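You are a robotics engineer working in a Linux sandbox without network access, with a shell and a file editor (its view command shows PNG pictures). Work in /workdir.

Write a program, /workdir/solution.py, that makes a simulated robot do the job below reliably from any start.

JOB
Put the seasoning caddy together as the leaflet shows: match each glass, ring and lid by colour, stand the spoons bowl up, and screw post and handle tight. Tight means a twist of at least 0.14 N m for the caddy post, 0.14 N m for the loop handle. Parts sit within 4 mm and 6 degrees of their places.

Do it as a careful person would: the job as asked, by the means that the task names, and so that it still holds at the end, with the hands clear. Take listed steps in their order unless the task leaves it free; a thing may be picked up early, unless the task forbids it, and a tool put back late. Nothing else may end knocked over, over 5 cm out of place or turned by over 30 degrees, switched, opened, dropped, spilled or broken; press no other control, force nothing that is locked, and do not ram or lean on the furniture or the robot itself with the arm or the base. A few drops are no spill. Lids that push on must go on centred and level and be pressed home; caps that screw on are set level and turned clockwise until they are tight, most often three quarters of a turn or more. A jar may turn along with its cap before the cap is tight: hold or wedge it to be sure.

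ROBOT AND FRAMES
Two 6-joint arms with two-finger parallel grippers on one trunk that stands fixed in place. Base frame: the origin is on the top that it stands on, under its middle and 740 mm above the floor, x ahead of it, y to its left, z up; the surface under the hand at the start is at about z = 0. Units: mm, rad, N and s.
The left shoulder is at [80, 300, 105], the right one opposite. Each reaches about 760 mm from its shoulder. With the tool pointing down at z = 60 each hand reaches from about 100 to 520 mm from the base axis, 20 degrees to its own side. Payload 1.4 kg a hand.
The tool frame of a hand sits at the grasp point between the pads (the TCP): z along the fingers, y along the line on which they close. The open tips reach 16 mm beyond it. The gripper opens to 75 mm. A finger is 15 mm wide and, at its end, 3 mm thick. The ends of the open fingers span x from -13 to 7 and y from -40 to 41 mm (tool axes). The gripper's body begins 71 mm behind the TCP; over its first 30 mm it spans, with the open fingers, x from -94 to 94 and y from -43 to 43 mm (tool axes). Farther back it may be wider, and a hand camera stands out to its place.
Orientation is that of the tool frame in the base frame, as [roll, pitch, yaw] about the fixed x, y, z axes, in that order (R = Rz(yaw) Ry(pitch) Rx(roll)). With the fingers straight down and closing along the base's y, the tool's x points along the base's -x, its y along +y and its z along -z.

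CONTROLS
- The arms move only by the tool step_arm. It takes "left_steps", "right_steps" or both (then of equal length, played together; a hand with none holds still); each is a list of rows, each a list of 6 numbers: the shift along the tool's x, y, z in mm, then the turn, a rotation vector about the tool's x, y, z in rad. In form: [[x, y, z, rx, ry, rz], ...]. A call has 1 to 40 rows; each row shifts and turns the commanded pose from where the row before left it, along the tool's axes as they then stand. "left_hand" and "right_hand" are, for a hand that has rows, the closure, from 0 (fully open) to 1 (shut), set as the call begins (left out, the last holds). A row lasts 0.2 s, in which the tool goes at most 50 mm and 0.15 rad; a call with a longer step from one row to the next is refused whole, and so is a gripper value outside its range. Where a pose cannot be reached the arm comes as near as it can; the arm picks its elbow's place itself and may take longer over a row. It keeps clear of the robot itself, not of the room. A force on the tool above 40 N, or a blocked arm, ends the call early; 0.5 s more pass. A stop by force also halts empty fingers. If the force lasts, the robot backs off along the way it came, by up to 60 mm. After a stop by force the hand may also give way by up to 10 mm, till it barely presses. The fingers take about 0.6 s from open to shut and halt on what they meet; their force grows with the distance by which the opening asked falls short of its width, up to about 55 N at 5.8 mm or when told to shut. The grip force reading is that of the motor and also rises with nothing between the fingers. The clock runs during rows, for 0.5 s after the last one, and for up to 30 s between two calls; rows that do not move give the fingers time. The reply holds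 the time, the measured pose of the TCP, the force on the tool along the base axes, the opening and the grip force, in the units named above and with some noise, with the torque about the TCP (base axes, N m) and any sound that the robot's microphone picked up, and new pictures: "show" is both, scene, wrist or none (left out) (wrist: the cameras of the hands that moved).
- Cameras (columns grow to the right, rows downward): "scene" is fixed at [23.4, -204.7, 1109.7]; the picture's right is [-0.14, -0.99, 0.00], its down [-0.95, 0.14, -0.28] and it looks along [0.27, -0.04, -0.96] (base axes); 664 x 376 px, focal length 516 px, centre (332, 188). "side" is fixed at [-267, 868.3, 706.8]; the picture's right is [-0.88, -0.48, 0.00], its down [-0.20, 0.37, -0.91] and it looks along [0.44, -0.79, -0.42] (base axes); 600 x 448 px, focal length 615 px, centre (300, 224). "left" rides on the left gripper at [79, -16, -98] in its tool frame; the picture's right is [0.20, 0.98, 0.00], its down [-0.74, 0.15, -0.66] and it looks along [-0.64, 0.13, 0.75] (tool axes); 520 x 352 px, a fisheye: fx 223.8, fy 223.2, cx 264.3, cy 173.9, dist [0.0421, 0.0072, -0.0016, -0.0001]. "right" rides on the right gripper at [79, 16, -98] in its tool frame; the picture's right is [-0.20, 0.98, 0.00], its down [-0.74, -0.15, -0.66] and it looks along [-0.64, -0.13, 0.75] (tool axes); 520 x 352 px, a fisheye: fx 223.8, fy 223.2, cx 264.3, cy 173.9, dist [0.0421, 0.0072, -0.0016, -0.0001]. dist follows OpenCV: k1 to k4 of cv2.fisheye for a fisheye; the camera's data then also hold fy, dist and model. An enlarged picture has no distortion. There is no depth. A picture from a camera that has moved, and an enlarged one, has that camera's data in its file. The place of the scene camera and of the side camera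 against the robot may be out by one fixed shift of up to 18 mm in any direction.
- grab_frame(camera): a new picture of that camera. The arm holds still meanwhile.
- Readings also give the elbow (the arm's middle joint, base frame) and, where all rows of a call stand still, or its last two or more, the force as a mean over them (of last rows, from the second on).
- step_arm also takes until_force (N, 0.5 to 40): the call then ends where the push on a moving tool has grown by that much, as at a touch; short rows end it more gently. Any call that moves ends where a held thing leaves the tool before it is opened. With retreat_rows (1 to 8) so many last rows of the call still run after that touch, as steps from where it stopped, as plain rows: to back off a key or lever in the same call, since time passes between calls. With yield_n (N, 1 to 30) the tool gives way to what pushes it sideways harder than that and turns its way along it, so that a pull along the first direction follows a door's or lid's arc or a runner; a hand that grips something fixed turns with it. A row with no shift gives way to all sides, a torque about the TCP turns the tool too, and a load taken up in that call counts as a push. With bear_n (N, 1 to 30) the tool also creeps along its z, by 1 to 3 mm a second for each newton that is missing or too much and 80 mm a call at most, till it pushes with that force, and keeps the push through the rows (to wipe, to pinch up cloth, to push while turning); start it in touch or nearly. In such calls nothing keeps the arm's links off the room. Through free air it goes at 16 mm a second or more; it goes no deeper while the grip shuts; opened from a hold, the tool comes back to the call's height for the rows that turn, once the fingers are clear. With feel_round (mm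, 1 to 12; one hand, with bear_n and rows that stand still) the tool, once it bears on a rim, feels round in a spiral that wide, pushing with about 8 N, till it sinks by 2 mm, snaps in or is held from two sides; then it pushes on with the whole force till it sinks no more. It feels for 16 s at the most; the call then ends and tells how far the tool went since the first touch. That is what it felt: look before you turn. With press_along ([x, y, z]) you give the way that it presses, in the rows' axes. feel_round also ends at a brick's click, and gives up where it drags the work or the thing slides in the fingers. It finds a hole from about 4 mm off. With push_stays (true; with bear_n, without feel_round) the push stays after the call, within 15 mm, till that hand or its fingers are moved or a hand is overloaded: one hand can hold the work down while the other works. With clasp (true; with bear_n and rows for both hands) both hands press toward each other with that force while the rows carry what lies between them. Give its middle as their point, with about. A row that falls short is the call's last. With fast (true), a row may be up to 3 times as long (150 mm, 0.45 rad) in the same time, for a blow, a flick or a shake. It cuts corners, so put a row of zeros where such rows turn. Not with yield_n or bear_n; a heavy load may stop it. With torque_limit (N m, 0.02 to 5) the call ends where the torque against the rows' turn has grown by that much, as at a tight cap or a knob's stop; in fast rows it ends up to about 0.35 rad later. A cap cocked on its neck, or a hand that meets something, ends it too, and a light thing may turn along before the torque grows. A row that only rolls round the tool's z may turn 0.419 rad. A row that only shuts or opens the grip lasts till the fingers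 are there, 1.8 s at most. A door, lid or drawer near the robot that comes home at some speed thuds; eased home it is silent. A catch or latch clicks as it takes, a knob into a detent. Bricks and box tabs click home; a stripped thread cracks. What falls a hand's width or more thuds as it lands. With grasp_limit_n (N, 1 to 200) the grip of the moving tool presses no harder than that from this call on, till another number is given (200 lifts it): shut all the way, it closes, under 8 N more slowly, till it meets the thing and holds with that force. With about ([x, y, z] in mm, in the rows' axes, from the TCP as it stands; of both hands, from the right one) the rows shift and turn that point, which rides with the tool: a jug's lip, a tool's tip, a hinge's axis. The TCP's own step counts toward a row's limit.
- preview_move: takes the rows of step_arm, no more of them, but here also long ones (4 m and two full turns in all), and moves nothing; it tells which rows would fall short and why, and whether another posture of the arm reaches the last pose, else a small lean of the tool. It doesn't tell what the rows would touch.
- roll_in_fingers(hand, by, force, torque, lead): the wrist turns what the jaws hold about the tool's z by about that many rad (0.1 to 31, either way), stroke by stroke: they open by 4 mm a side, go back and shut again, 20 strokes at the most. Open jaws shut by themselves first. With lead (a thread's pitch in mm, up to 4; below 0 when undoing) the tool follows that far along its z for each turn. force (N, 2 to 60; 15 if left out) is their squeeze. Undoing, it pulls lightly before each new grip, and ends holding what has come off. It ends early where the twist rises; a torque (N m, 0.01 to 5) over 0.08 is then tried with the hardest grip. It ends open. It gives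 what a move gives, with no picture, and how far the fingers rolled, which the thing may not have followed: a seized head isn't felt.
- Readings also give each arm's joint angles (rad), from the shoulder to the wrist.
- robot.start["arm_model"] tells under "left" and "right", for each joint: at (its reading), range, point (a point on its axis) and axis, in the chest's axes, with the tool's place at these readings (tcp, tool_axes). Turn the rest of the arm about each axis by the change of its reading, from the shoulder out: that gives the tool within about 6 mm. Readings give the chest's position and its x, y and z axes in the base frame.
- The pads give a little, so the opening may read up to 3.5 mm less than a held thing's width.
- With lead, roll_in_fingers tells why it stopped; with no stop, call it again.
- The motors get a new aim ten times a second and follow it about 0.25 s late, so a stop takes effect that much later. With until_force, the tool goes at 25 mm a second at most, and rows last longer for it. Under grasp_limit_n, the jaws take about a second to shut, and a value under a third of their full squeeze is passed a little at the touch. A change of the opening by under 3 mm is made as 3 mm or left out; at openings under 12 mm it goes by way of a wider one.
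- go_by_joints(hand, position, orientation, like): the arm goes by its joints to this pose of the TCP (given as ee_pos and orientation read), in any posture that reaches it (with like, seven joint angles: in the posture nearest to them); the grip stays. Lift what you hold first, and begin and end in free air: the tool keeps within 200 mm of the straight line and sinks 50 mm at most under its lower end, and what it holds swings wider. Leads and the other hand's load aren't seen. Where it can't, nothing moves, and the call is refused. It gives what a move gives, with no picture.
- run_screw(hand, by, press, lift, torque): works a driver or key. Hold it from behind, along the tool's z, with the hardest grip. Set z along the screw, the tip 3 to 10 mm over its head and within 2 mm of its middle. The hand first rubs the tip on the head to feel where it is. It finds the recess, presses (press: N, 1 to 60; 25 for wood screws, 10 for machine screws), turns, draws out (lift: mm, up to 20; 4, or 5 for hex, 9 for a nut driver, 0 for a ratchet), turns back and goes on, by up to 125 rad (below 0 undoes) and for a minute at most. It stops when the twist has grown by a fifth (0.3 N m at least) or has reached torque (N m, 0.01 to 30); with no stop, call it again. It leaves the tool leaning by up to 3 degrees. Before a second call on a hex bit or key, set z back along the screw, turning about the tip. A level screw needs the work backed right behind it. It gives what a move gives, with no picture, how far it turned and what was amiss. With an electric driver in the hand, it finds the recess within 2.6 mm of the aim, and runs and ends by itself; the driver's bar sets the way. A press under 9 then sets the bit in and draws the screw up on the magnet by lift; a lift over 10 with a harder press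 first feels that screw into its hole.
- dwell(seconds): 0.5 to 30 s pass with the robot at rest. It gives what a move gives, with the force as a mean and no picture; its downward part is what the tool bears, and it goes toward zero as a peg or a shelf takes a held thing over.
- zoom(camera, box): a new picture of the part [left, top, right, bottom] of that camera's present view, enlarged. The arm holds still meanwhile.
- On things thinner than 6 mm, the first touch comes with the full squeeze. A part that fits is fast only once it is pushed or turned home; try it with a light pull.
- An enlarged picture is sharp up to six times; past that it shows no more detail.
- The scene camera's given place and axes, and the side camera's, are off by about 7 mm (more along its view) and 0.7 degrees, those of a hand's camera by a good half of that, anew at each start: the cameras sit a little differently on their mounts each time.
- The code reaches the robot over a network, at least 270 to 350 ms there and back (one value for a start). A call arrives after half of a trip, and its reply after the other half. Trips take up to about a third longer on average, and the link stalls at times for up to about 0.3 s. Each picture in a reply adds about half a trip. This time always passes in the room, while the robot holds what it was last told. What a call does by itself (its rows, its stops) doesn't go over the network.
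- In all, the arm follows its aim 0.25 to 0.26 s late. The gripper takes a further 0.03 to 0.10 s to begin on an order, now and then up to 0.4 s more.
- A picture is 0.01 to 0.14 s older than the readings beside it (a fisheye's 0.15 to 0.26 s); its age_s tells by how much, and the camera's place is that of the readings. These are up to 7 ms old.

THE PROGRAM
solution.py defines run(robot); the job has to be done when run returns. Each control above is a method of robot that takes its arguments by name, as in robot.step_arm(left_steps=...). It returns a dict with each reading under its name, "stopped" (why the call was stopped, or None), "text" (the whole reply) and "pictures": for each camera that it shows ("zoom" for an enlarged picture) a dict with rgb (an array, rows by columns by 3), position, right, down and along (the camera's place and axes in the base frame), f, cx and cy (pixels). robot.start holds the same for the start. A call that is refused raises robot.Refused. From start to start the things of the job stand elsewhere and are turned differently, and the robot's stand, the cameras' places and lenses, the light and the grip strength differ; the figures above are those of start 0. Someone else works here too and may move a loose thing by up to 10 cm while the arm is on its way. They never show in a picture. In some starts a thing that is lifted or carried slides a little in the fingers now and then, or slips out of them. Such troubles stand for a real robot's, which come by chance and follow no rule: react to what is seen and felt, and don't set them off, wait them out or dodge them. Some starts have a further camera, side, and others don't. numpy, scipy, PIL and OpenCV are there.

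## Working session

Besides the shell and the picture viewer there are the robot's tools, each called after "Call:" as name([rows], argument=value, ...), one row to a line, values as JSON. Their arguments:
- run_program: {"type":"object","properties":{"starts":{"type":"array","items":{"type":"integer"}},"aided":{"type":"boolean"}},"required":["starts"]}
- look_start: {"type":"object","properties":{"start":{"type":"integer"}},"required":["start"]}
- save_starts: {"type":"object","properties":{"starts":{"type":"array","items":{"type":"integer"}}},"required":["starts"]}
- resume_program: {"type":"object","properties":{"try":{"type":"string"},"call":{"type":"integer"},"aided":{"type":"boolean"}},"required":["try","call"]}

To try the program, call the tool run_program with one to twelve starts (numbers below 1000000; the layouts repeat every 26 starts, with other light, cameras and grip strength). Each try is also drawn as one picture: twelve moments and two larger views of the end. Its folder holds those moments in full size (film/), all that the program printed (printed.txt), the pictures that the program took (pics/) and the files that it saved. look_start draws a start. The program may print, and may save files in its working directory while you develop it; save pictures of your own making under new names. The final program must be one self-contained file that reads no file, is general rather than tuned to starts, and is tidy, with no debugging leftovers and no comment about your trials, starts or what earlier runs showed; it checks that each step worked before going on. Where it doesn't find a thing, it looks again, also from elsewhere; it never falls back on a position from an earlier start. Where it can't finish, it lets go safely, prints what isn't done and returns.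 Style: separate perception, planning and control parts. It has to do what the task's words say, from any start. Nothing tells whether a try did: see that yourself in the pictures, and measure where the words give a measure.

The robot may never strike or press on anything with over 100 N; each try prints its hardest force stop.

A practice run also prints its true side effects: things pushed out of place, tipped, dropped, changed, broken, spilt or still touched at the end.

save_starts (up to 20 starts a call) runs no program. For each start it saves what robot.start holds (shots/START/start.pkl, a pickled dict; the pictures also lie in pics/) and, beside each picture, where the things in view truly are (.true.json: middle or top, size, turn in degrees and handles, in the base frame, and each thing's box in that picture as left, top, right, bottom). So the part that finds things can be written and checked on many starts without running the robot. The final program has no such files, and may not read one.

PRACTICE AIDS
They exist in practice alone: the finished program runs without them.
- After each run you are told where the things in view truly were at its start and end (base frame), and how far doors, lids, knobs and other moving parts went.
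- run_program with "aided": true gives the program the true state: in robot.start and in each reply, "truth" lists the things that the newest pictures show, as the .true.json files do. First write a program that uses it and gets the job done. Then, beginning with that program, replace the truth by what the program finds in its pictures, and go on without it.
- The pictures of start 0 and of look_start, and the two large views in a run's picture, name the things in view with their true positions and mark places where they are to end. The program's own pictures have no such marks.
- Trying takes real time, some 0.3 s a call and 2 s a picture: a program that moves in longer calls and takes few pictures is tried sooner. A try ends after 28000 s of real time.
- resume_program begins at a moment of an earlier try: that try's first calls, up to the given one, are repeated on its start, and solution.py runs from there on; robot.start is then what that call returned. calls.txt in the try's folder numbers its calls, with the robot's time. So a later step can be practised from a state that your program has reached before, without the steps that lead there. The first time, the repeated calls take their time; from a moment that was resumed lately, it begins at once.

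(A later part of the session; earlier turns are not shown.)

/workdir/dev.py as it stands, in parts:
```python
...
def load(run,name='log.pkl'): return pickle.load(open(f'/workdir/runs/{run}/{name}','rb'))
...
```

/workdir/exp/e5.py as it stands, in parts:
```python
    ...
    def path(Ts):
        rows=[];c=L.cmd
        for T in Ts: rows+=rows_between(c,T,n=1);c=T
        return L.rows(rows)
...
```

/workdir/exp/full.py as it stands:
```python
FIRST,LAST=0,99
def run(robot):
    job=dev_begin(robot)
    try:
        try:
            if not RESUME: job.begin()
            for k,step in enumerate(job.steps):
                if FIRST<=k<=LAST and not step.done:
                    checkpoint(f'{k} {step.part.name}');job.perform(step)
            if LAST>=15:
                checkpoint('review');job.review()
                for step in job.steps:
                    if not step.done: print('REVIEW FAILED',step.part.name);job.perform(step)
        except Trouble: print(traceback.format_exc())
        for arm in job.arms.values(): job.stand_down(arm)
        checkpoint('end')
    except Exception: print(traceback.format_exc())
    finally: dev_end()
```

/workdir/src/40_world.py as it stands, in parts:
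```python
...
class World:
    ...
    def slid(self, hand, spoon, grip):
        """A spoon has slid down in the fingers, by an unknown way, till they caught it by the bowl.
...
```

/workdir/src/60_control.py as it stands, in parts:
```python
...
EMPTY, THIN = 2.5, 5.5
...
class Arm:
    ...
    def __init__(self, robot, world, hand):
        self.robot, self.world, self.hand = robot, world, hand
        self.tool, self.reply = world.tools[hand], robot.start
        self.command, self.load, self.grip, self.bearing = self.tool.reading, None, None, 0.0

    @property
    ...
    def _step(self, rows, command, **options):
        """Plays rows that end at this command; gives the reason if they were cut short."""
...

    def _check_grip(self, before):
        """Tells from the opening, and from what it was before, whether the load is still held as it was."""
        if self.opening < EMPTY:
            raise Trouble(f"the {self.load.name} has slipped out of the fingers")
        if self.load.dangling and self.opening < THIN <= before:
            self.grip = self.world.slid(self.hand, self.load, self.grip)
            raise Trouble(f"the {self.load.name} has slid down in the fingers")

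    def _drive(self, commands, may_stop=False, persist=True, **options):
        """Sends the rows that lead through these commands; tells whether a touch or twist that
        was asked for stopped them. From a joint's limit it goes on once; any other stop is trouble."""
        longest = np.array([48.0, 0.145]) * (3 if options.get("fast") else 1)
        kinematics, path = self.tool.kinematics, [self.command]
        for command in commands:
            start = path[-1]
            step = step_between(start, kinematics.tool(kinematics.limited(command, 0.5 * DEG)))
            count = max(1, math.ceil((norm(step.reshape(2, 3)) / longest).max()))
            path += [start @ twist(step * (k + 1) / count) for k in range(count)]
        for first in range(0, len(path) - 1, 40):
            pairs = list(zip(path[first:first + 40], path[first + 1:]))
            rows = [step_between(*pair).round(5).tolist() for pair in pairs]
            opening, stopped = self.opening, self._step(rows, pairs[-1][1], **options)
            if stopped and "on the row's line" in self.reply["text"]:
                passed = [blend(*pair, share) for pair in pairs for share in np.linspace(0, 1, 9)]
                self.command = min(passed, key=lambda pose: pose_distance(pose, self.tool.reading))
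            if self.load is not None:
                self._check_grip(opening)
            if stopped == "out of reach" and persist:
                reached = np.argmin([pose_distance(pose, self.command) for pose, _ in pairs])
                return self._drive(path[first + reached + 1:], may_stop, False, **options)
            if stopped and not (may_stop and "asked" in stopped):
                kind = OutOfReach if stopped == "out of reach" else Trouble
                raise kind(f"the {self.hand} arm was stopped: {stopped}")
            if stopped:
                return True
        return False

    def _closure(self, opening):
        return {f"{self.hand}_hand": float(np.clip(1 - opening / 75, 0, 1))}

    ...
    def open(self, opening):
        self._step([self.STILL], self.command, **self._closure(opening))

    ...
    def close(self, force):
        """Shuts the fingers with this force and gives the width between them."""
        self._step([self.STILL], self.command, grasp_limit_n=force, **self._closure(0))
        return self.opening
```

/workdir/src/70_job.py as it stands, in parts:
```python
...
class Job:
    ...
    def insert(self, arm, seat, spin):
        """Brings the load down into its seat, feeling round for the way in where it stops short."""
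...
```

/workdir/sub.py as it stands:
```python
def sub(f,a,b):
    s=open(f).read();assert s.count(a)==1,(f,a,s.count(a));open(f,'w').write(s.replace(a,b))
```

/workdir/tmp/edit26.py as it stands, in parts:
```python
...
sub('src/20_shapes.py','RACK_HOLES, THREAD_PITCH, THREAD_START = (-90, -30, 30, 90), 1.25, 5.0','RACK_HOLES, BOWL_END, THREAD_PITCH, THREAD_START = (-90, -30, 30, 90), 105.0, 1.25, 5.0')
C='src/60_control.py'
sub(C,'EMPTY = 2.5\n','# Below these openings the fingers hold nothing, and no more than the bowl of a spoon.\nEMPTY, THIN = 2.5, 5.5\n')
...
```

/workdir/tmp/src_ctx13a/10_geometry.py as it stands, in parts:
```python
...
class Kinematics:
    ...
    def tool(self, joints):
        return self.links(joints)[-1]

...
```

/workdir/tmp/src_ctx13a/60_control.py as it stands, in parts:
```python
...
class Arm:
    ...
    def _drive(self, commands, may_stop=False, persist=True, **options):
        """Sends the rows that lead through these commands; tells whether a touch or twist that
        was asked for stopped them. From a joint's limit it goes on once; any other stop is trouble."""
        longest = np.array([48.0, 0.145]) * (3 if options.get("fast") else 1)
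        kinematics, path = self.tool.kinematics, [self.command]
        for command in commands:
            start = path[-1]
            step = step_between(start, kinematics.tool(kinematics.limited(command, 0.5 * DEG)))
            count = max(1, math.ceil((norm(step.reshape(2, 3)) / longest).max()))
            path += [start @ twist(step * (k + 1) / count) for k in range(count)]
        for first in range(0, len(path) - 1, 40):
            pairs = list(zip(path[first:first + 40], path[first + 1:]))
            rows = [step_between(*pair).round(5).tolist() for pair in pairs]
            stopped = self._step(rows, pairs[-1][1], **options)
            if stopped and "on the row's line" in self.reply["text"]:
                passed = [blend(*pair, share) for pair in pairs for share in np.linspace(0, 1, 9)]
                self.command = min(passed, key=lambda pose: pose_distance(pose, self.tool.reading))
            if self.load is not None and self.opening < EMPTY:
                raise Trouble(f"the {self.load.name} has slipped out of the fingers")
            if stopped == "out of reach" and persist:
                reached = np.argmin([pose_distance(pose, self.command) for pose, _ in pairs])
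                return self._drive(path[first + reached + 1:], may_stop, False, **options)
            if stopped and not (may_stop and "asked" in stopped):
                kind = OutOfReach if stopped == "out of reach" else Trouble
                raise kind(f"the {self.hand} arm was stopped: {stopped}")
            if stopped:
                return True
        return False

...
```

```bash
cd /workdir && cat src/40_world.py
```

```text
# ======================================================================================
# Perception: the joint estimate of things, arms and cameras
# ======================================================================================

def spread(across, up=None, slant=0.0, yaw=None):
    """Covariance of a pose from its scatter sideways, along z, in slant and about z."""
    up, yaw = across if up is None else up, slant if yaw is None else yaw
    return np.diag(np.square([across, across, up, slant, slant, yaw]) + 1e-10)


def resting(thing, pose, across, up, slant, yaw):
    """Covariance of a pose on the table from its scatter in the table's own directions."""
    carry = adjoint(inverse(pose) @ shift(*apply(pose, thing.shape.centre)))
    return carry @ spread(across, up, slant, yaw * bool(thing.yaw_range or is_lying(pose))) @ carry.T


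def read_pose(reply, hand):
    pose = shift(*reply[f"{hand}_ee_pos"])
    pose[:3, :3] = Rotation.from_euler("xyz", reply[f"{hand}_orientation"]).as_matrix()
    return pose


def picture_pose(picture):
    pose = shift(*picture["position"])
    axes = np.array([picture["right"], picture["down"], picture["along"]], float).T
    pose[:3, :3] = Rotation.from_matrix(axes).as_matrix()
    return pose


class Body:
    """Anything with an uncertain pose relative to a parent (None: the base frame)."""

    def __init__(self, name, shape=None, parent=None, local=np.eye(4)):
        self.name, self.shape, self.parent, self.local = name, shape, parent, local
        self.slot = None

    @property
    def pose(self):
        return self.local if self.parent is None else self.parent.pose @ self.local

    def sensitivity(self, size):
        """How the pose, in its own axes, depends on the errors of the whole estimate."""
        matrix = np.zeros((6, size))
        if self.parent is not None:
            matrix = adjoint(inverse(self.local)) @ self.parent.sensitivity(size)
        if self.slot is not None:
            matrix[:, self.slot] += np.eye(6)
        return matrix

    def correct(self, error):
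        self.local = self.local @ twist(error)


class Tool:
    """A hand's true pose: its reading, corrected for joint offsets and for sag under weight."""

    OFFSET_SPREAD = np.array([1.5, 1.8, 2.0, 1.8, 1.5, 1.5]) * DEG
    SAG_SPREAD = np.array([0.01, 0.2, 0.35, 0.7, 0.6, 0.6]) * DEG

    def __init__(self, hand, reading):
        self.kinematics, self.reading = KINEMATICS[hand], reading
        self.errors, self.payload, self.slot = np.zeros(12), 0.0, None
        self.joints_at_last_look = self.kinematics.joints(reading)

    def _deviation(self, joints):
        return self.errors[:6] + self.errors[6:] * self.kinematics.weight_torques(joints, self.payload)

    @property
    def pose(self):
        joints = self.kinematics.joints(self.reading)
        return self.kinematics.tool(joints + self._deviation(joints))

    def reading_for(self, pose):
        """What the arm reads when the tool truly is at this pose."""
        joints = self.kinematics.joints(pose)
        return self.kinematics.tool(joints - self._deviation(joints - self._deviation(joints)))

    def sensitivity(self, size):
        joints = self.kinematics.joints(self.reading)
        points, directions, tool = self.kinematics.axes(joints + self._deviation(joints))
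        jacobian = np.c_[np.cross(directions, tool[:3, 3] - points) @ tool[:3, :3],
                         directions @ tool[:3, :3]].T
        matrix = np.zeros((6, size))
        matrix[:, self.slot] = np.c_[
            jacobian, jacobian * self.kinematics.weight_torques(joints, self.payload)]
        return matrix

    def correct(self, error):
        self.errors = self.errors + error


class Estimate:
    """Extended Kalman filter over the errors of all tools, cameras and things."""

    def __init__(self):
        self.members, self.covariance = [], np.zeros((0, 0))

    def add(self, member, covariance):
        size = len(self.covariance)
        member.slot = slice(size, size + len(covariance))
        self.covariance = np.pad(self.covariance, (0, len(covariance)))
        self.covariance[member.slot, member.slot] = covariance
        self.members.append(member)
        return member

    def loosen(self, member, covariance):
        self.covariance[member.slot, member.slot] += covariance

    def put(self, body, parent, local, covariance):
        """Forgets what was known of a body's pose and starts anew."""
        body.parent, body.local = parent, local
        self.covariance[body.slot, :] = self.covariance[:, body.slot] = 0
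        self.loosen(body, covariance)

    def hand_over(self, body, parent):
        """Lets a body ride on another parent from now on, where it is."""
        local, matrix = self.relative(body, parent)
        change = np.eye(len(self.covariance))
        change[body.slot] = matrix
        self.covariance = change @ self.covariance @ change.T
        body.parent, body.local = parent, local

    def relative(self, body, other):
        """A body's pose in the axes of another, and how it depends on the errors."""
        size = len(self.covariance)
        if other is None:
            return body.pose, body.sensitivity(size)
        pose = inverse(other.pose) @ body.pose
        return pose, body.sensitivity(size) - adjoint(inverse(pose)) @ other.sensitivity(size)

    def expect(self, body, other):
        """A body's pose as a camera should see it, and its covariance, which allows for the
        flaws of the models."""
        pose, matrix = self.relative(body, other)
        sight, distance = np.r_[inverse(pose)[:3, 3], 0, 0, 0], norm(pose[:3, 3])
        flaws = 0.003**2 * np.outer(sight, sight) + spread(0.0007 * distance,
                                                           slant=0.001 * DEG * distance)
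        return pose, matrix @ self.covariance @ matrix.T + flaws

    def _weigh(self, body, other, fit, covariance):
        """Best step from the expected pose, its covariance, and how likely the fit was."""
        offset = step_between(self.relative(body, other)[0], fit.pose)
        pull = fit.pull + fit.information @ offset
        after = np.linalg.inv(np.linalg.inv(covariance) + fit.information)
        volume = np.linalg.slogdet(np.eye(6) + covariance @ fit.information)[1]
        return after @ pull, after, 0.5 * (pull @ after @ pull - volume)

    def likelihood(self, body, other, fit, extra):
        """Log-likelihood of a fit if the relative pose were less certain by extra."""
        return self._weigh(body, other, fit, self.expect(body, other)[1] + extra)[2]

    def take_in(self, body, other, fit):
        expected, covariance = self.expect(body, other)
        step, after, _ = self._weigh(body, other, fit, covariance)
        gain = self.covariance @ self.relative(body, other)[1].T @ np.linalg.inv(covariance)
        errors = gain @ step
        for member in self.members:
            member.correct(errors[member.slot])
        self.covariance = self.covariance - gain @ (covariance - after) @ gain.T
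        self.covariance = (self.covariance + self.covariance.T) / 2


ON_TABLE = spread(1.0, 0.0, 0.0, 1.5 * DEG)
IN_HOLE = spread(0.3, 0.3, 0.6 * DEG, 2 * DEG)


class Thing(Body):
    """A thing of the job. yaw_range spans the turns about z in which it is sought (0: it is
    round), quality and colour are the least shares of its edges and of its colours that count as
    seeing it, and lying is its slant when it has fallen over.

    found tells that it has a place, sure that nothing speaks against that place, dropped that it
    may have fallen, and play how it can shift on its parent when it is disturbed. ruled_out are
    places where a close look did not show it, and home is its holder and its pose on that."""

    def __init__(self, name, shape, yaw_range=0.0, mass=0.0, quality=0.45, lying=None, colour=0.2):
        super().__init__(name, shape)
        self.yaw_range, self.mass, self.lying = yaw_range, mass, lying
        self.quality, self.colour = quality, colour
        self.found = self.sure = self.dropped = False
        self.play, self.ruled_out, self.home = ON_TABLE, [], None

    @property
    def held(self):
        return isinstance(self.parent, Tool)

    @property
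    def dangling(self):
        """Whether it is a spoon in a hand, which swivels between the pads at a light touch."""
        return self.held and self.shape is SPOON

    @property
    def middle(self):
        return apply(self.pose, self.shape.centre)

    def chain(self):
        """This thing and all things that it rests on."""
        return [self] + (self.parent.chain() if isinstance(self.parent, Thing) else [])

    def slanted(self, slant):
        """Its pose on the table at this slant, with its middle over the origin."""
        pose = turn("x", slant) @ shift(*-self.shape.centre)
        return shift(z=-apply(pose, self.shape.points)[:, 2].min()) @ pose

    def both_ways(self, pose):
        """A pose and, if the thing lies in it, the same with its ends swapped."""
        middle = shift(*apply(pose, self.shape.centre))
        return [pose, middle @ turn("z", math.pi) @ inverse(middle) @ pose][:1 + is_lying(pose)]

    def rest_poses(self):
        """The ways in which it may be found on the table, each in all its turns."""
        yaws = np.arange(-self.yaw_range / 2, self.yaw_range / 2 + 1e-3, 10 * DEG)
        yield turn("z", yaw_of(self.pose) + yaws)
        if self.lying and self.dropped:
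            yield turn("z", np.arange(36) * 10 * DEG) @ self.slanted(self.lying)

    def landing(self, pose, supports):
        """A pose brought to the height of what is beneath, and the covariance that is left
        where this is uneven."""
        points = apply(pose, self.shape.points)
        heights = ground_heights(supports, points)
        lowest = points[:, 2].min() if is_lying(pose) else pose[2, 3]
        pose = shift(z=heights.mean() - lowest) @ pose if supports else pose
        uneven = min(heights.std(), 12.0) + 0.7 * is_lying(pose)
        return pose, resting(self, pose, 0.3 * uneven, uneven, 1.2 * uneven / self.shape.radius, 0.0)

    def candidates(self, view, camera, area, supports):
        """Poses worth trying, each with the covariance of its resting there: back on its holder,
        and wherever within an area the colours suit it."""
        if self.home:
            holder, local = self.home
            yield holder.pose @ local, spread(0.5, 0.5, 2.5 * DEG, 10 * DEG * bool(self.yaw_range))
        for rests in self.rest_poses():
            for place in itertools.islice(colour_candidates(view, camera, self.shape, rests, area, supports), 4):
                yield from (self.landing(way, supports) for way in self.both_ways(place))


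class World:
    """Looks with the cameras and keeps the estimate of where everything is."""

    WORK_AREA = ((30, 640), (-760, 580))
    DISTURBANCES = ((0.0, 0.0), (1.5, -4.0), (6.0, -8.0))

    def __init__(self, robot):
        self.robot, self.estimate = robot, Estimate()
        self.tools, self.cameras, self.lenses, self.tones = {}, {}, {}, {}
        self.openings = {hand: robot.start[f"{hand}_opening"] for hand in HANDS}
        for name in (*HANDS, "scene"):
            picture = robot.start["pictures"][name]
            self.lenses[name], self.tones[name] = Lens.of(picture), table_tone(picture["rgb"])
            if name == "scene":
                camera = Body(name, None, None, picture_pose(picture))
                self.cameras[name] = self.estimate.add(camera, spread(14, 18, 0.7 * DEG))
                continue
            tool = self.tools[name] = self.estimate.add(
                Tool(name, read_pose(robot.start, name)),
                np.diag(np.r_[Tool.OFFSET_SPREAD, Tool.SAG_SPREAD]**2))
            camera = Body(name, None, tool, inverse(tool.reading) @ picture_pose(picture))
            self.cameras[name] = self.estimate.add(camera, spread(3.5, slant=0.35 * DEG))
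        self.things, self.clutter = [], 0.0
        self.enlargement = int(np.clip(round(
            self.cameras["scene"].pose[2, 3] / self.lenses["scene"].focal[0] / 1.1), 2, 4))
        self.foot = self._new("foot", FOOT)
        self.frame = self._new("ring frame", FRAME, 2 * math.pi, 0.1)
        self.rack = self._new("spoon rack", RACK, math.pi)
        self.stand = self._new("stand", STAND, math.pi)
        self.leaflet = self._new("leaflet", LEAFLET, 120 * DEG, quality=0.3)
        self.lids = {name: self._new(f"{name} lid", lid_shape(colour), 0, 0.02, 0.42, 138 * DEG, 0.45)
                     for name, colour in COLOURS.items()}
        self.glasses = {name: self._new(f"{name} glass", glass_shape(colour), 0, 0.2, 0.35, 88 * DEG)
                        for name, colour in COLOURS.items()}
        self.post = self._new("post", POST, 0, 0.1, 0.4, 90 * DEG)
        self.handle = self._new("loop handle", HANDLE, math.pi, 0.06, 0.4, 97 * DEG)
        self.spoons = [self._new(f"spoon {k + 1}", SPOON, math.pi, 0.01, 0.52, 90 * DEG)
                       for k in range(4)]
        self.small_parts = [self.post, self.handle, *self.spoons]

    def _new(self, *details, **more):
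        self.things.append(self.estimate.add(Thing(*details, **more), spread(0)))
        return self.things[-1]

    def put(self, thing, parent, local, covariance, play):
        self.estimate.put(thing, parent, local, covariance)
        thing.play, thing.found, thing.sure = play, True, True

    # ---- pictures ---------------------------------------------------------------------

    def _view(self, name, picture):
        if name in HANDS:
            tool = self.tools[name]
            joints = tool.kinematics.joints(tool.reading)
            travel = np.minimum(np.abs(joints - tool.joints_at_last_look), 1.0)
            tool.joints_at_last_look = joints
            drift = (0.025 * DEG)**2 + (0.15 * DEG)**2 * travel
            self.estimate.loosen(tool, np.diag(np.r_[drift, np.zeros(6)]))
        return View(picture["rgb"], Lens.of(picture), table_tone(picture["rgb"], self.tones[name]),
                    self.cameras[name].pose[2, :3])

    def wide_view(self, hand):
        return self._view(hand, self.robot.grab_frame(camera=hand)["pictures"][hand])

    def close_view(self, hand, bodies):
        """An enlarged picture that takes in the bodies wherever they may well be."""
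        lens, pixels = self.lenses[hand], []
        for body in bodies:
            pose, covariance = self.estimate.expect(body, self.cameras[hand])
            slack = 10 + 2.5 * math.sqrt(np.trace(covariance[:3, :3]))
            points = apply(pose, body.shape.points)
            pixels += [lens.project(points + slack * np.array(way)) for way in
                       ((1, 0, 0), (-1, 0, 0), (0, 1, 0), (0, -1, 0))]
        pixels = np.clip(np.vstack(pixels), 0, lens.size)
        middle = (pixels.min(axis=0) + pixels.max(axis=0)) / 2
        half = np.clip(np.ptp(pixels, axis=0).max() / 2, 85, 150)
< truncated lines 316-325 >
...* factor, lens.centre * factor, lens.size * factor)
        pixels = lens.project(apply(inverse(camera), grid(*self.WORK_AREA, 30.0)))
        pixels, tile = pixels[lens.shows(pixels)], lens.size // factor
        origin = pixels.min(axis=0).astype(int) if len(pixels) else 0
        for cell in np.unique((pixels - origin) // tile, axis=0):
            corner = np.minimum(origin + cell * tile, lens.size - tile)
            zoom = self.robot.zoom(camera="scene", box=[int(v) for v in (*corner, *(corner + tile))])
            paste_tile(mosaic, sharp, zoom["pictures"]["zoom"])
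        return View(mosaic, sharp, table_tone(picture["rgb"]), camera[2, :3])

    def _scene(self, name, things):
        """The things and what the camera sees of the robot, as (shape, pose in camera axes) pairs."""
        to_camera = inverse(self.cameras[name].pose)
        others = [(thing.shape, to_camera @ thing.pose) for thing in things if thing.found]
        if name in HANDS:
            tool = inverse(self.cameras[name].local)
            return others + [(fingers_shape(self.openings[name]), tool), (PALM, tool)]
        return others + [(link, to_camera) for hand in HANDS for link in arm_shapes(hand, self.tools[hand].pose)]

    # ---- measuring --------------------------------------------------------------------

    def calibrate_camera(self, hand):
        """Finds how the hand's camera sits on its mount from the outline of the fingers."""
        camera = self.cameras[hand]
        fingers = Body("fingers", fingers_shape(self.openings[hand]), self.tools[hand])
        view = self.close_view(hand, [fingers])
        pose, covariance = self.estimate.expect(fingers, camera)
        fit = fit_shape(view, fingers.shape, pose, covariance, [(PALM, pose)])
        if fit.quality > 0.3:
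            self.estimate.take_in(fingers, camera, fit)
        return fit.quality > 0.3

    def _disturbance(self, name, view, thing):
        """What may have shifted since it was last seen, each with its play, and the covariance
        that a disturbance of that size adds to the view of a thing."""
        matrix = self.estimate.relative(thing, self.cameras[name])[1]
        loose = [(member, member.play) for member in thing.chain()]
        if name in HANDS and thing.chain()[-1].parent is not self.tools[name]:
            loose.append((self.tools[name], np.diag([(0.06 * DEG)**2] * 6 + [0] * 6)))
        loose = [(member, play) for member, play in loose if member not in view.settled]
        return loose, sum(matrix[:, m.slot] @ play @ matrix[:, m.slot].T for m, play in loose)

    def measure(self, name, view, thing):
        """Fits a thing near where it is expected; tells whether it is there, or None if that
        place is out of sight."""
        camera = self.cameras[name]
        others = self._scene(name, [other for other in self.things if other is not thing])
        pose, covariance = self.estimate.expect(thing, camera)
        loose, extra = self._disturbance(name, view, thing)
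        if thing.dangling and thing.sure:
            fit = fit_stick(view, thing.shape, pose, covariance + 0.5**2 * extra, others,
                            inverse(camera.local) @ shift(*GRIP_POINT))
        else:
            fit = fit_shape(view, thing.shape, pose, covariance + 0.8**2 * extra, others)
            if loose and fit.information is not None and fit.quality < thing.quality + 0.25:
                wider = fit_shape(view, thing.shape, pose, covariance + 5**2 * extra, others)
                fit = wider if wider.quality > fit.quality + 0.05 * len(thing.chain()) else fit
        if fit.information is None:
            return None
        if fit.quality < thing.quality:
            return False
        size = max(self.DISTURBANCES, key=lambda case: case[1] + self.estimate.likelihood(
            thing, camera, fit, case[0]**2 * extra))[0]
        for member, play in loose:
            self.estimate.loosen(member, size**2 * play)
            view.settled.add(member)
        self.estimate.take_in(thing, camera, fit)
        thing.sure = True
        return True

    def look(self, hand, *things):
        """Takes one picture and tells for each thing whether it is where it was expected. A dangling
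        thing is measured only in a picture of its own."""
        view = self.close_view(hand, things)
        return [None if thing.dangling and len(things) > 1 else self.measure(hand, view, thing)
                for thing in things]

    def _best_match(self, name, view, thing, area):
        """The best fit of a thing within an area, its rough pose and the covariance of its resting
        there; None unless edges, colours and surroundings all speak for it."""
        camera = self.cameras[name].pose
        known = [other for other in self.things if other.sure and thing not in other.chain()]
        others = self._scene(name, known)
        supports = [(other.shape, other.pose) for other in known
                    if thing.dropped and not other.held and other is not self.leaflet]
        plates = [(BASE_PLATE, shift(*arm.base[:2])) for arm in KINEMATICS.values()]
        plates += [(LEAFLET_BASE, self.leaflet.pose)] * self.leaflet.found
        fresh = view.without(others + [(shape, inverse(camera) @ pose) for shape, pose in plates if thing.dropped],
                             self.clutter if name == "scene" and thing in self.small_parts else 0.0)
        best, best_score = None, 0.0
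        for place, unrest in thing.candidates(fresh, camera, area, supports):
            pose, middle = inverse(camera) @ place, apply(place, thing.shape.centre)
            ruled_out = any(norm(middle - old) < 20 for old in thing.ruled_out)
            in_view = view.lens.shows(view.lens.project(apply(pose, thing.shape.points))).mean()
            if (in_view < 1 or norm(pose[:3, 3]) > 550) if name in HANDS else ruled_out:
                continue
            sight = np.r_[inverse(pose)[:3, 3] * 0.008, 0, 0, 0]
            covariance = unrest + np.outer(sight, sight) + resting(
                thing, place, max(5, thing.shape.radius / 10), 1, 0.5 * DEG, 7 * DEG)
            fit = fit_shape(view, thing.shape, pose, covariance, others)
            if is_lying(place) and fit.quality > 0.25:
                again = fit_shape(view, thing.shape, fit.pose, covariance, others)
                fit = again if again.quality > fit.quality + 0.1 else fit
            colour = colour_agreement(fresh, thing.shape, fit.pose, others)
            around = background_agreement(view, thing.shape, fit.pose, others, (fit.quality - 0.2) * (in_view == 1))
            overlap = min(shape.distance(apply(inverse(other) @ fit.pose, thing.shape.points)).min()
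                          for shape, other in others)
            score = fit.quality + min(colour, 0.5) + 0.5 * around - 0.5 * ruled_out
            if (min(fit.quality, around) > thing.quality and colour > thing.colour and score > best_score
                    and (overlap > -6 or supports)):
                best, best_score = (fit, place, unrest), score
            if best_score > 1.6 and not thing.dropped:
                break
        return best

    def search(self, name, view, thing):
        """Seeks a thing: close to its last place if it was seen there, round that place if it has one,
        and then anywhere."""
        areas = [np.clip(thing.middle[:2, None] + [-stray, stray], *np.hsplit(np.array(self.WORK_AREA), 2))
                 for stray in [60] * thing.sure + [220] * thing.found + [np.inf]]
        match = next(filter(None, (self._best_match(name, view, thing, area) for area in areas)), None)
        if match:
            fit, place, unrest = match
            play = resting(thing, place, 1.0, 0.3, 0.5 * DEG, 1.5 * DEG) if is_lying(place) else ON_TABLE
            self.put(thing, None, place, unrest + resting(thing, place, 60, 0.15, 0.1 * DEG, 0.5), play)
            self.estimate.take_in(thing, self.cameras[name], fit)
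            self.estimate.loosen(thing, 0.5 * unrest + 4 * play * thing.dropped)
            if thing is self.frame.parent:
                self.estimate.loosen(self.frame, spread(0, yaw=12 * DEG))
        return bool(match)

    def identify(self, hand, thing):
        """Looks for a thing on its holder or, if it is loose, seeks it afresh with this hand's camera."""
        if thing.parent is not None:
            return bool(self.look(hand, *thing.chain()[::-1])[-1])
        view = self.close_view(hand, [thing])
        return (self.search(hand, view, thing) or self.measure(hand, view, thing)
                or self.search(hand, self.wide_view(hand), thing))

    def rule_out(self, thing):
        """A thing is not where it was thought to be."""
        thing.ruled_out.append(thing.middle)
        self.estimate.hand_over(thing, None)
        thing.sure, thing.dropped = False, True

    def table_span(self):
        """The range of y over which the table is known to go, from what stands on it."""
        reach = np.concatenate([apply(thing.pose, thing.shape.extent)[:, 1]
                                for thing in (self.rack, self.stand, self.leaflet)])
        return reach.min(), reach.max()

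    def missing(self):
        return [thing for thing in self.things if not thing.sure and not thing.held]

    def seek(self, name, view):
        """Searches a picture for all that is missing, unless it may yet be on its holder.
        The small parts come on their holders."""
        for thing in self.missing():
            if thing.parent is None and (thing.found or thing not in self.small_parts):
                self.search(name, view, thing)
        if self.stand.found and not self.post.found:
            far = math.copysign(STAND_PLACE, self.stand.pose[0, 0])
            for thing, place in ((self.post, -far), (self.handle, far)):
                self.put(thing, self.stand, shift(place, 0, STAND_TOP) @ turn("z", math.pi / 2),
                         spread(2.5, 0.4, 0.3 * DEG, 3 * DEG if thing.yaw_range else 0), ON_TABLE)
        if self.rack.found and not self.spoons[0].found:
            for spoon, place in zip(self.spoons, RACK_HOLES):
                self.put(spoon, self.rack, shift(place, 0, RACK_FLOOR) @ turn("z", math.pi / 2),
                         spread(1.5, 0.4, 3 * DEG, 6 * DEG), IN_HOLE)

    def survey(self, name="scene"):
        """Checks all that stands on the table in a camera's view, and seeks what is missing."""
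        first = not any(thing.found for thing in self.things)
        view = self.scene_view() if name == "scene" else self.wide_view(name)
        for thing in self.things:
            if thing.sure and thing.parent is None and self.measure(name, view, thing) is False:
                thing.sure = name in HANDS
        self.seek(name, view)
        if first:
            rest = view.without(self._scene(name, self.things)).maps[MIRROR]
            self.clutter = cv2.dilate(cv2.erode(rest, np.ones((9, 9))), np.ones((19, 19)))

    # ---- gripping and letting go ------------------------------------------------------

    def gripped(self, hand, thing, grip):
        """The fingers have shut on a thing: it is now midway between them and, in a square grip,
        along their pads."""
        if thing.parent in (self.rack, self.stand):
            thing.home = thing.parent, thing.local
        tool = self.tools[hand]
        local = inverse(tool.pose) @ thing.pose
        pinch = apply(local, grip.point)
        if grip.square:
            axis = unit(local[:3, 2] * [1, 0, 1])
            axes = np.c_[np.cross([0, 1, 0], axis), [0, 1, 0], axis]
            yaw = yaw_of(axes.T @ local[:3, :3])
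            yaw -= wrap(yaw, math.pi / 2) * (grip.along is not None)
            local[:3, :3] = axes @ turn("z", yaw)[:3, :3]
        local[:3, 3] += pinch * [1, 0, 1] - apply(local, grip.point)
        carry, loose = adjoint(inverse(local) @ shift(*pinch * [1, 0, 1])), 1 if grip.square else 4
        known, play = (carry @ np.diag(np.square(scatter)) @ carry.T + spread(0, yaw=yaw * bool(thing.yaw_range))
                       for scatter, yaw in (([0.8, 0.3, 0.8, 0.5 * loose * DEG, 1.5 * DEG, 0], 1.5 * DEG),
                                            ([0.8, 0.1, 1.2, 0.3 * loose * DEG, 1.5 * DEG, 0], 0.5 * DEG)))
        self.put(thing, tool, local, known, play)
        tool.payload, thing.ruled_out = thing.mass, []

    def slid(self, hand, spoon, grip):
        """A spoon has slid down in the fingers, by an unknown way, till they caught it by the bowl.
        Gives the grip that they now have on it."""
        grip = replace(grip, point=(0, 0, BOWL_END), square=False)
        spoon.local = spoon.local @ shift(z=apply(inverse(spoon.local), GRIP_POINT)[2] - BOWL_END)
        self.gripped(hand, spoon, grip)
        self.estimate.loosen(spoon, spread(0, 12.0))
        spoon.sure = False
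        return grip

    def let_go(self, hand, thing, seat):
        """The fingers have opened: the thing is expected to have settled into its seat."""
        self.estimate.hand_over(thing, seat.base)
        if seat.base is None:
            thing.play, thing.dropped = spread(1.0, slant=1.5 * DEG), True
            self.estimate.loosen(thing, thing.play)
            if seat.rights_part:
                self.put(thing, None, seat.outcome, spread(8.0, 0.3), ON_TABLE)
        else:
            proud = np.clip(thing.local[2, 3] - seat.place[2], 0, THREAD_START) * seat.threaded
            self.put(thing, seat.base, shift(*seat.place) @ shift(z=proud) @ turn("z", yaw_of(thing.local)),
                     2 * seat.play, seat.play)
        self.tools[hand].payload = 0.0

    @staticmethod
    def secured(thing):
        """A thing has been seen in its seat: it may still turn there, but hardly shift."""
        thing.play = np.diag(np.diag(thing.play) * [0.1, 0.1, 0.1, 0.1, 0.1, 1.0])

    def lose(self, hand, thing, seat):
        """A thing has slipped out of the fingers: into its seat, if it was over it, or onto the table."""
        x, y = thing.pose[:2, 3]
        over_seat = seat is not None and norm(seat.position[:2] - [x, y]) < 10
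        local = (shift(*seat.place) @ turn("z", yaw_of(thing.pose) - yaw_of(seat.base.pose)) if over_seat
                 else shift(x, y) @ turn("z", yaw_of(thing.pose)))
        self.put(thing, seat.base if over_seat else None, local,
                 spread(2.0, 3.0, 3 * DEG, 10 * DEG * bool(thing.yaw_range)),
                 seat.play if over_seat else ON_TABLE)
        self.tools[hand].payload, thing.sure, thing.dropped = 0.0, False, True

    def screwed(self, thing, angle):
        """A thing on a thread has been turned clockwise by this angle."""
        thing.local = thing.local @ shift(z=-THREAD_PITCH * angle / (2 * math.pi)) @ turn("z", -angle)
        self.estimate.loosen(thing, spread(0.1, 0.3, 0.1 * DEG, 4 * DEG * bool(thing.yaw_range)))
        self.estimate.loosen(self.foot, spread(0.5, 0))
        self.estimate.loosen(self.frame, spread(0, yaw=0.5 * DEG))
```

```bash
cd /workdir && cp -r src tmp/src_ctx14a && cat > tmp/edit27.py <<'EOF'
from sub import sub
f = "src/60_control.py"
sub(f, '''        self.command, self.load, self.grip, self.bearing = self.tool.reading, None, None, 0.0
''', '''        self.command, self.bearing = self.tool.reading, 0.0
        self.load, self.grip, self.held_width = None, None, 0.0
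''')
sub(f, '''    def _check_grip(self, before):
        """Tells from the opening, and from what it was before, whether the load is still held as it was."""
''', '''    def _check_grip(self):
        """Tells from the opening whether the load is still held as it was."""
''')
sub(f, '''        if self.load.dangling and self.opening < THIN <= before:
            self.grip = self.world.slid(self.hand, self.load, self.grip)
''', '''        if self.load.dangling and self.opening < THIN <= self.held_width:
            self.grip, self.held_width = self.world.slid(self.hand, self.load, self.grip), self.opening
''')
sub(f, '''            opening, stopped = self.opening, self._step(rows, pairs[-1][1], **options)
''', '''            stopped = self._step(rows, pairs[-1][1], **options)
''')
sub(f, '''                self._check_grip(opening)
''', '''                self._check_grip()
''')
sub(f, '''grasp_limit_n=force, **self._closure(0))
        return self.opening
''', '''grasp_limit_n=force, **self._closure(0))
        self.held_width = self.opening
        return self.held_width
''')
EOF
cat sub.py; python3 -c "import sys;sys.path.insert(0,'/workdir');exec(open('tmp/edit27.py').read())"; diff -r src tmp/src_ctx14a; cat build.py; sed -n 60,140p src/50_plan.py
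```

```text
def sub(f,a,b):
    s=open(f).read();assert s.count(a)==1,(f,a,s.count(a));open(f,'w').write(s.replace(a,b))
diff -r src/60_control.py tmp/src_ctx14a/60_control.py
32,33c32
<         self.command, self.bearing = self.tool.reading, 0.0
<         self.load, self.grip, self.held_width = None, None, 0.0
---
>         self.command, self.load, self.grip, self.bearing = self.tool.reading, None, None, 0.0
55,56c54,55
<     def _check_grip(self):
<         """Tells from the opening whether the load is still held as it was."""
---
>     def _check_grip(self, before):
>         """Tells from the opening, and from what it was before, whether the load is still held as it was."""
59,60c58,59
<         if self.load.dangling and self.opening < THIN <= self.held_width:
<             self.grip, self.held_width = self.world.slid(self.hand, self.load, self.grip), self.opening
---
>         if self.load.dangling and self.opening < THIN <= before:
>             self.grip = self.world.slid(self.hand, self.load, self.grip)
76c75
<             stopped = self._step(rows, pairs[-1][1], **options)
---
>             opening, stopped = self.opening, self._step(rows, pairs[-1][1], **options)
81c80
<                 self._check_grip()
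---
>                 self._check_grip(opening)
185,186c184
<         self.held_width = self.opening
<         return self.held_width
---
>         return self.opening
"""python3 build.py final | dev [exp file] [checkpoint file]"""
import sys,glob,base64,zlib
s=''.join(open(f).read() for f in sorted(glob.glob('/workdir/src/*.py')))
if sys.argv[1]=='dev':
    s+=open('/workdir/devhooks.py').read()
    ck=[a for a in sys.argv[2:] if a.endswith('.pkl')]
    s+='RESUME=%r\n'%(base64.b64encode(zlib.compress(open(ck[0],'rb').read())).decode() if ck else None)
    s+=open(([a for a in sys.argv[2:] if a.endswith('.py')]+['/workdir/exp/full.py'])[0]).read()
open('/workdir/solution.py','w').write(s);compile(s,'solution.py','exec');print(len(s.splitlines()),'lines')


def grip_pose(place, heading, tilt):
    """Tool pose that has the finger ends at a place."""
    return shift(*place) @ attitude(heading, tilt) @ shift(*-GRIP_POINT)


@dataclass
class Grip:
    """A way to take a part: at which of its points, how wide it is there, and, unless it is
    round, along which direction of its own the hand heads. Only in a square grip does the
    part's axis lie along the pads. lift keeps the fingertips off the table, and barred is a range
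    of tilts against the axis at which the fingers would shut on a wider piece of the part."""
    point: tuple
    width: float
    along: tuple = None
    penalty: float = 0.0
    square: bool = True
    lift: float = 0.0
    barred: tuple = (0.0, 0.0)

    @property
    def pick_opening(self):
        return min(75.0, self.width + 22)

    @property
    def release_opening(self):
        return min(75.0, self.width + 9)

    def place(self, pose):
        """Where the finger ends go for a part at this pose."""
        return apply(pose, self.point) + [0, 0, self.lift]

    def overhang(self, part, pose):
        """How far a part at this pose stands up between the fingers."""
        return apply(pose, part.shape.points)[:, 2].max() - self.place(pose)[2]

    def headings(self, pose):
        """The two headings that suit a part at this pose, or None if all do."""
        if self.along is None:
            return None
        return bearing_of(pose[:3, :3] @ self.along) + np.array([0, math.pi])


@dataclass
class Seat:
    """Where a part belongs: its place on a base (None: the table), how deep it goes in, its play
    there, what to look at to find the place, and how closely the part has to be lined up with it.
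    It is pushed home with a force or let go for the last of the way, the drop. leeway widens the
    check that it is in, where it could not come to rest nearby."""
    base: Thing
    place: tuple
    depth: float
    play: np.ndarray
    landmarks: tuple
    tolerance: float = 0.9
    push: float = 5.0
    drop: float = 0.0
    leeway: float = 1.0
    threaded: bool = False
    attitude: np.ndarray = None

    @property
    def position(self):
        return np.array(self.place, float) if self.base is None else apply(self.base.pose, self.place)

    def pose(self, spin=0.0, height=0.0):
        """The part's pose on the seat, turned and raised; without an attitude it is upright."""
        rest = np.eye(4) if self.attitude is None else self.attitude
        return shift(*self.position + [0, 0, height]) @ turn("z", spin) @ rest

    @property
    def rights_part(self):
        """Whether a part is let go here at a slant from which it tips upright."""
        return is_lying(self.pose()) and slant_of(self.pose()) < TIPS_UPRIGHT + 1e-3

    @property
    def outcome(self):
        """The pose in which a part comes to rest here."""
        return shift(*self.position) if self.rights_part else self.pose()
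```

```bash
cd /workdir && (timeout 250 python3 tmp/mock.py "[17]" "[0]" 2>&1 | tail -5); python3 build.py final; cp solution.py tmp/solution_v2.py; python3 -m pyflakes solution.py 2>/dev/null | head; grep -n "open(\|pickle\|truth\|save\|imwrite" solution.py | head -20; diff tmp/solution_v1.py solution.py
```

```text
17 0 OK t1025 rf:l15 g9 | p:l20 g18 | gg:r20 g14 | rg:r25 g14 | wg:r20 g14 | yg:l30 g12 | gl:r25 g11 | rl:r20 g11 | wl:r15 g12 | yl:r50 g8 | lh:l25 g26 | s4:r30 g4 | s3:r30 g4 | s2:r30 g5 | s1:r30 g4 | rev g40
2631 lines
2213:    def open(self, opening):
2218:        self.open(0.0)
2270:            arm.open(opening)
2432:        arm.open(arm.grip.release_opening)
2494:        arm.open(swing.entry.grip.pick_opening)
2526:            arm.open(min(75.0, arm.opening + 16))
433c433
< RACK_HOLES, THREAD_PITCH, THREAD_START = (-90, -30, 30, 90), 1.25, 5.0
---
> RACK_HOLES, BOWL_END, THREAD_PITCH, THREAD_START = (-90, -30, 30, 90), 105.0, 1.25, 5.0
493c493,494
<     """For each material, how well each pixel's colour fits it."""
---
>     """For each material, how well each pixel's colour fits it. Seen from above, the sauce is as
>     brown as the flakes, but darker and smooth."""
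496a498,499
>     grain = np.sqrt(cv2.blur((bright - cv2.blur(bright, (7, 7)))**2, (5, 5)) + 1e-6)
>     flaky = soft(-blue - 0.31, 0.03) * (1 - soft(0.085 - grain, 0.015) * soft(-bright - 0.65, 0.05))
504c507
<     maps[CHILLI] = soft(red - 0.55, 0.05) * soft(-blue - 0.31, 0.03) * soft(-bright - 0.15, 0.07)
---
>     maps[CHILLI] = soft(red - 0.55, 0.05) * flaky * soft(-bright - 0.15, 0.07)
506,507c509
<     maps[FISH_SAUCE] = (soft(red - 0.34, 0.02) * soft(1.0 - red, 0.06) * soft(blue + 0.31, 0.03)
<                         * soft(-bright, 0.07))
---
>     maps[FISH_SAUCE] = soft(red - 0.34, 0.02) * soft(1.0 - red, 0.06) * (1 - flaky) * soft(-bright, 0.07)
1102c1104
<         self.tools, self.cameras, self.mounts, self.lenses, self.tones = {}, {}, {}, {}, {}
---
>         self.tools, self.cameras, self.lenses, self.tones = {}, {}, {}, {}
1114,1116c1116,1117
<             self.mounts[name] = inverse(tool.reading) @ picture_pose(picture)
<             self.cameras[name] = self.estimate.add(Body(name, None, tool, self.mounts[name]),
<                                                    spread(3.5, slant=0.35 * DEG))
---
>             camera = Body(name, None, tool, inverse(tool.reading) @ picture_pose(picture))
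>             self.cameras[name] = self.estimate.add(camera, spread(3.5, slant=0.35 * DEG))
1148d1148
<             tool.reading = picture_pose(picture) @ inverse(self.mounts[name])
1230c1230
<         if thing.dangling:
---
>         if thing.dangling and thing.sure:
1237c1237
<                 fit = wider if wider.quality > fit.quality + 0.05 else fit
---
>                 fit = wider if wider.quality > fit.quality + 0.05 * len(thing.chain()) else fit
1274,1276c1274,1275
<             in_view = norm(pose[:3, 3]) < 550 and view.lens.shows(
<                 view.lens.project(apply(pose, thing.shape.points))).all()
<             if not (in_view if name in HANDS else not ruled_out):
---
>             in_view = view.lens.shows(view.lens.project(apply(pose, thing.shape.points))).mean()
>             if (in_view < 1 or norm(pose[:3, 3]) > 550) if name in HANDS else ruled_out:
1286c1285
<             around = background_agreement(view, thing.shape, fit.pose, others, fit.quality - 0.2)
---
>             around = background_agreement(view, thing.shape, fit.pose, others, (fit.quality - 0.2) * (in_view == 1))
1387a1387,1396
>     def slid(self, hand, spoon, grip):
>         """A spoon has slid down in the fingers, by an unknown way, till they caught it by the bowl.
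>         Gives the grip that they now have on it."""
>         grip = replace(grip, point=(0, 0, BOWL_END), square=False)
>         spoon.local = spoon.local @ shift(z=apply(inverse(spoon.local), GRIP_POINT)[2] - BOWL_END)
>         self.gripped(hand, spoon, grip)
>         self.estimate.loosen(spoon, spread(0, 12.0))
>         spoon.sure = False
>         return grip
> 
1602c1611,1612
<     tried holds the picks so far, and offers counts the tries at the seat since the last pick."""
---
>     tried holds the picks so far, offers counts the tries at the seat since the last pick, and
>     misses how often the part was not where it was expected."""
1609a1620
>     misses: int = 0
1816a1828,1832
>     def spin_costs(self, hand, load, grip, seat, spins):
>         """Cost of setting the load on a seat at each of these turns about the vertical."""
>         return self.costs(hand, seat.pose(spins) @ inverse(load.local), grip.release_opening,
>                           seat.lifts(), self.obstacles(), lenient=True) + seat.spin_cost(spins)
> 
1818,1820c1834,1835
<         """The best turn about the vertical at which the hand can bring its load to a seat, or None."""
<         costs = self.costs(hand, seat.pose(self.SPINS) @ inverse(load.local), grip.release_opening,
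<                            seat.lifts(), self.obstacles(), lenient=True) + seat.spin_cost(self.SPINS)
---
>         """The best turn at which the hand can bring its load to a seat, or None."""
>         costs = self.spin_costs(hand, load, grip, seat, self.SPINS)
1832,1833c1847,1848
<         hardly stands by itself, so it is stood there only to free the hand; for that, too, a part
<         may in the end be set down at a slant."""
---
>         hardly stands by itself, so it is laid down, and stood there only to free the hand; for that,
>         too, a part may in the end be set down at a slant."""
1839,1840c1854,1857
<         attitudes, slanting, chosen = [] if part.shape is SPOON and not part.held else [None], [], []
<         if part.lying and is_lying(part.pose):
---
>         attitudes, slanting, chosen = [] if part.shape is SPOON else [None], [], []
>         if part.dangling:
>             attitudes = [*(part.slanted(part.lying) @ turn("z", np.arange(4) * math.pi / 2)), None]
>         elif part.lying and is_lying(part.pose):
2029c2046,2047
< EMPTY = 2.5
---
> # Below these openings the fingers hold nothing, and no more than the bowl of a spoon.
> EMPTY, THIN = 2.5, 5.5
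2053c2071,2072
<         self.command, self.load, self.grip, self.bearing = self.tool.reading, None, None, 0.0
---
>         self.command, self.bearing = self.tool.reading, 0.0
>         self.load, self.grip, self.held_width = None, None, 0.0
2074a2094,2101
>     def _check_grip(self):
>         """Tells from the opening whether the load is still held as it was."""
>         if self.opening < EMPTY:
>             raise Trouble(f"the {self.load.name} has slipped out of the fingers")
>         if self.load.dangling and self.opening < THIN <= self.held_width:
>             self.grip, self.held_width = self.world.slid(self.hand, self.load, self.grip), self.opening
>             raise Trouble(f"the {self.load.name} has slid down in the fingers")
> 
2092,2093c2119,2120
<             if self.load is not None and self.opening < EMPTY:
<                 raise Trouble(f"the {self.load.name} has slipped out of the fingers")
---
>             if self.load is not None:
>                 self._check_grip()
2197c2224,2225
<         return self.opening
---
>         self.held_width = self.opening
>         return self.held_width
2384a2413,2414
>             if not part.sure or np.isinf(self.planner.spin_costs(arm.hand, part, arm.grip, seat, np.array([spin]))):
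>                 break
2512c2542,2543
<         if astray and step.part.dropped or not step.part.sure:
---
>         step.misses += astray
>         if astray and (step.part.dropped or step.misses > 1) or not step.part.sure:
```

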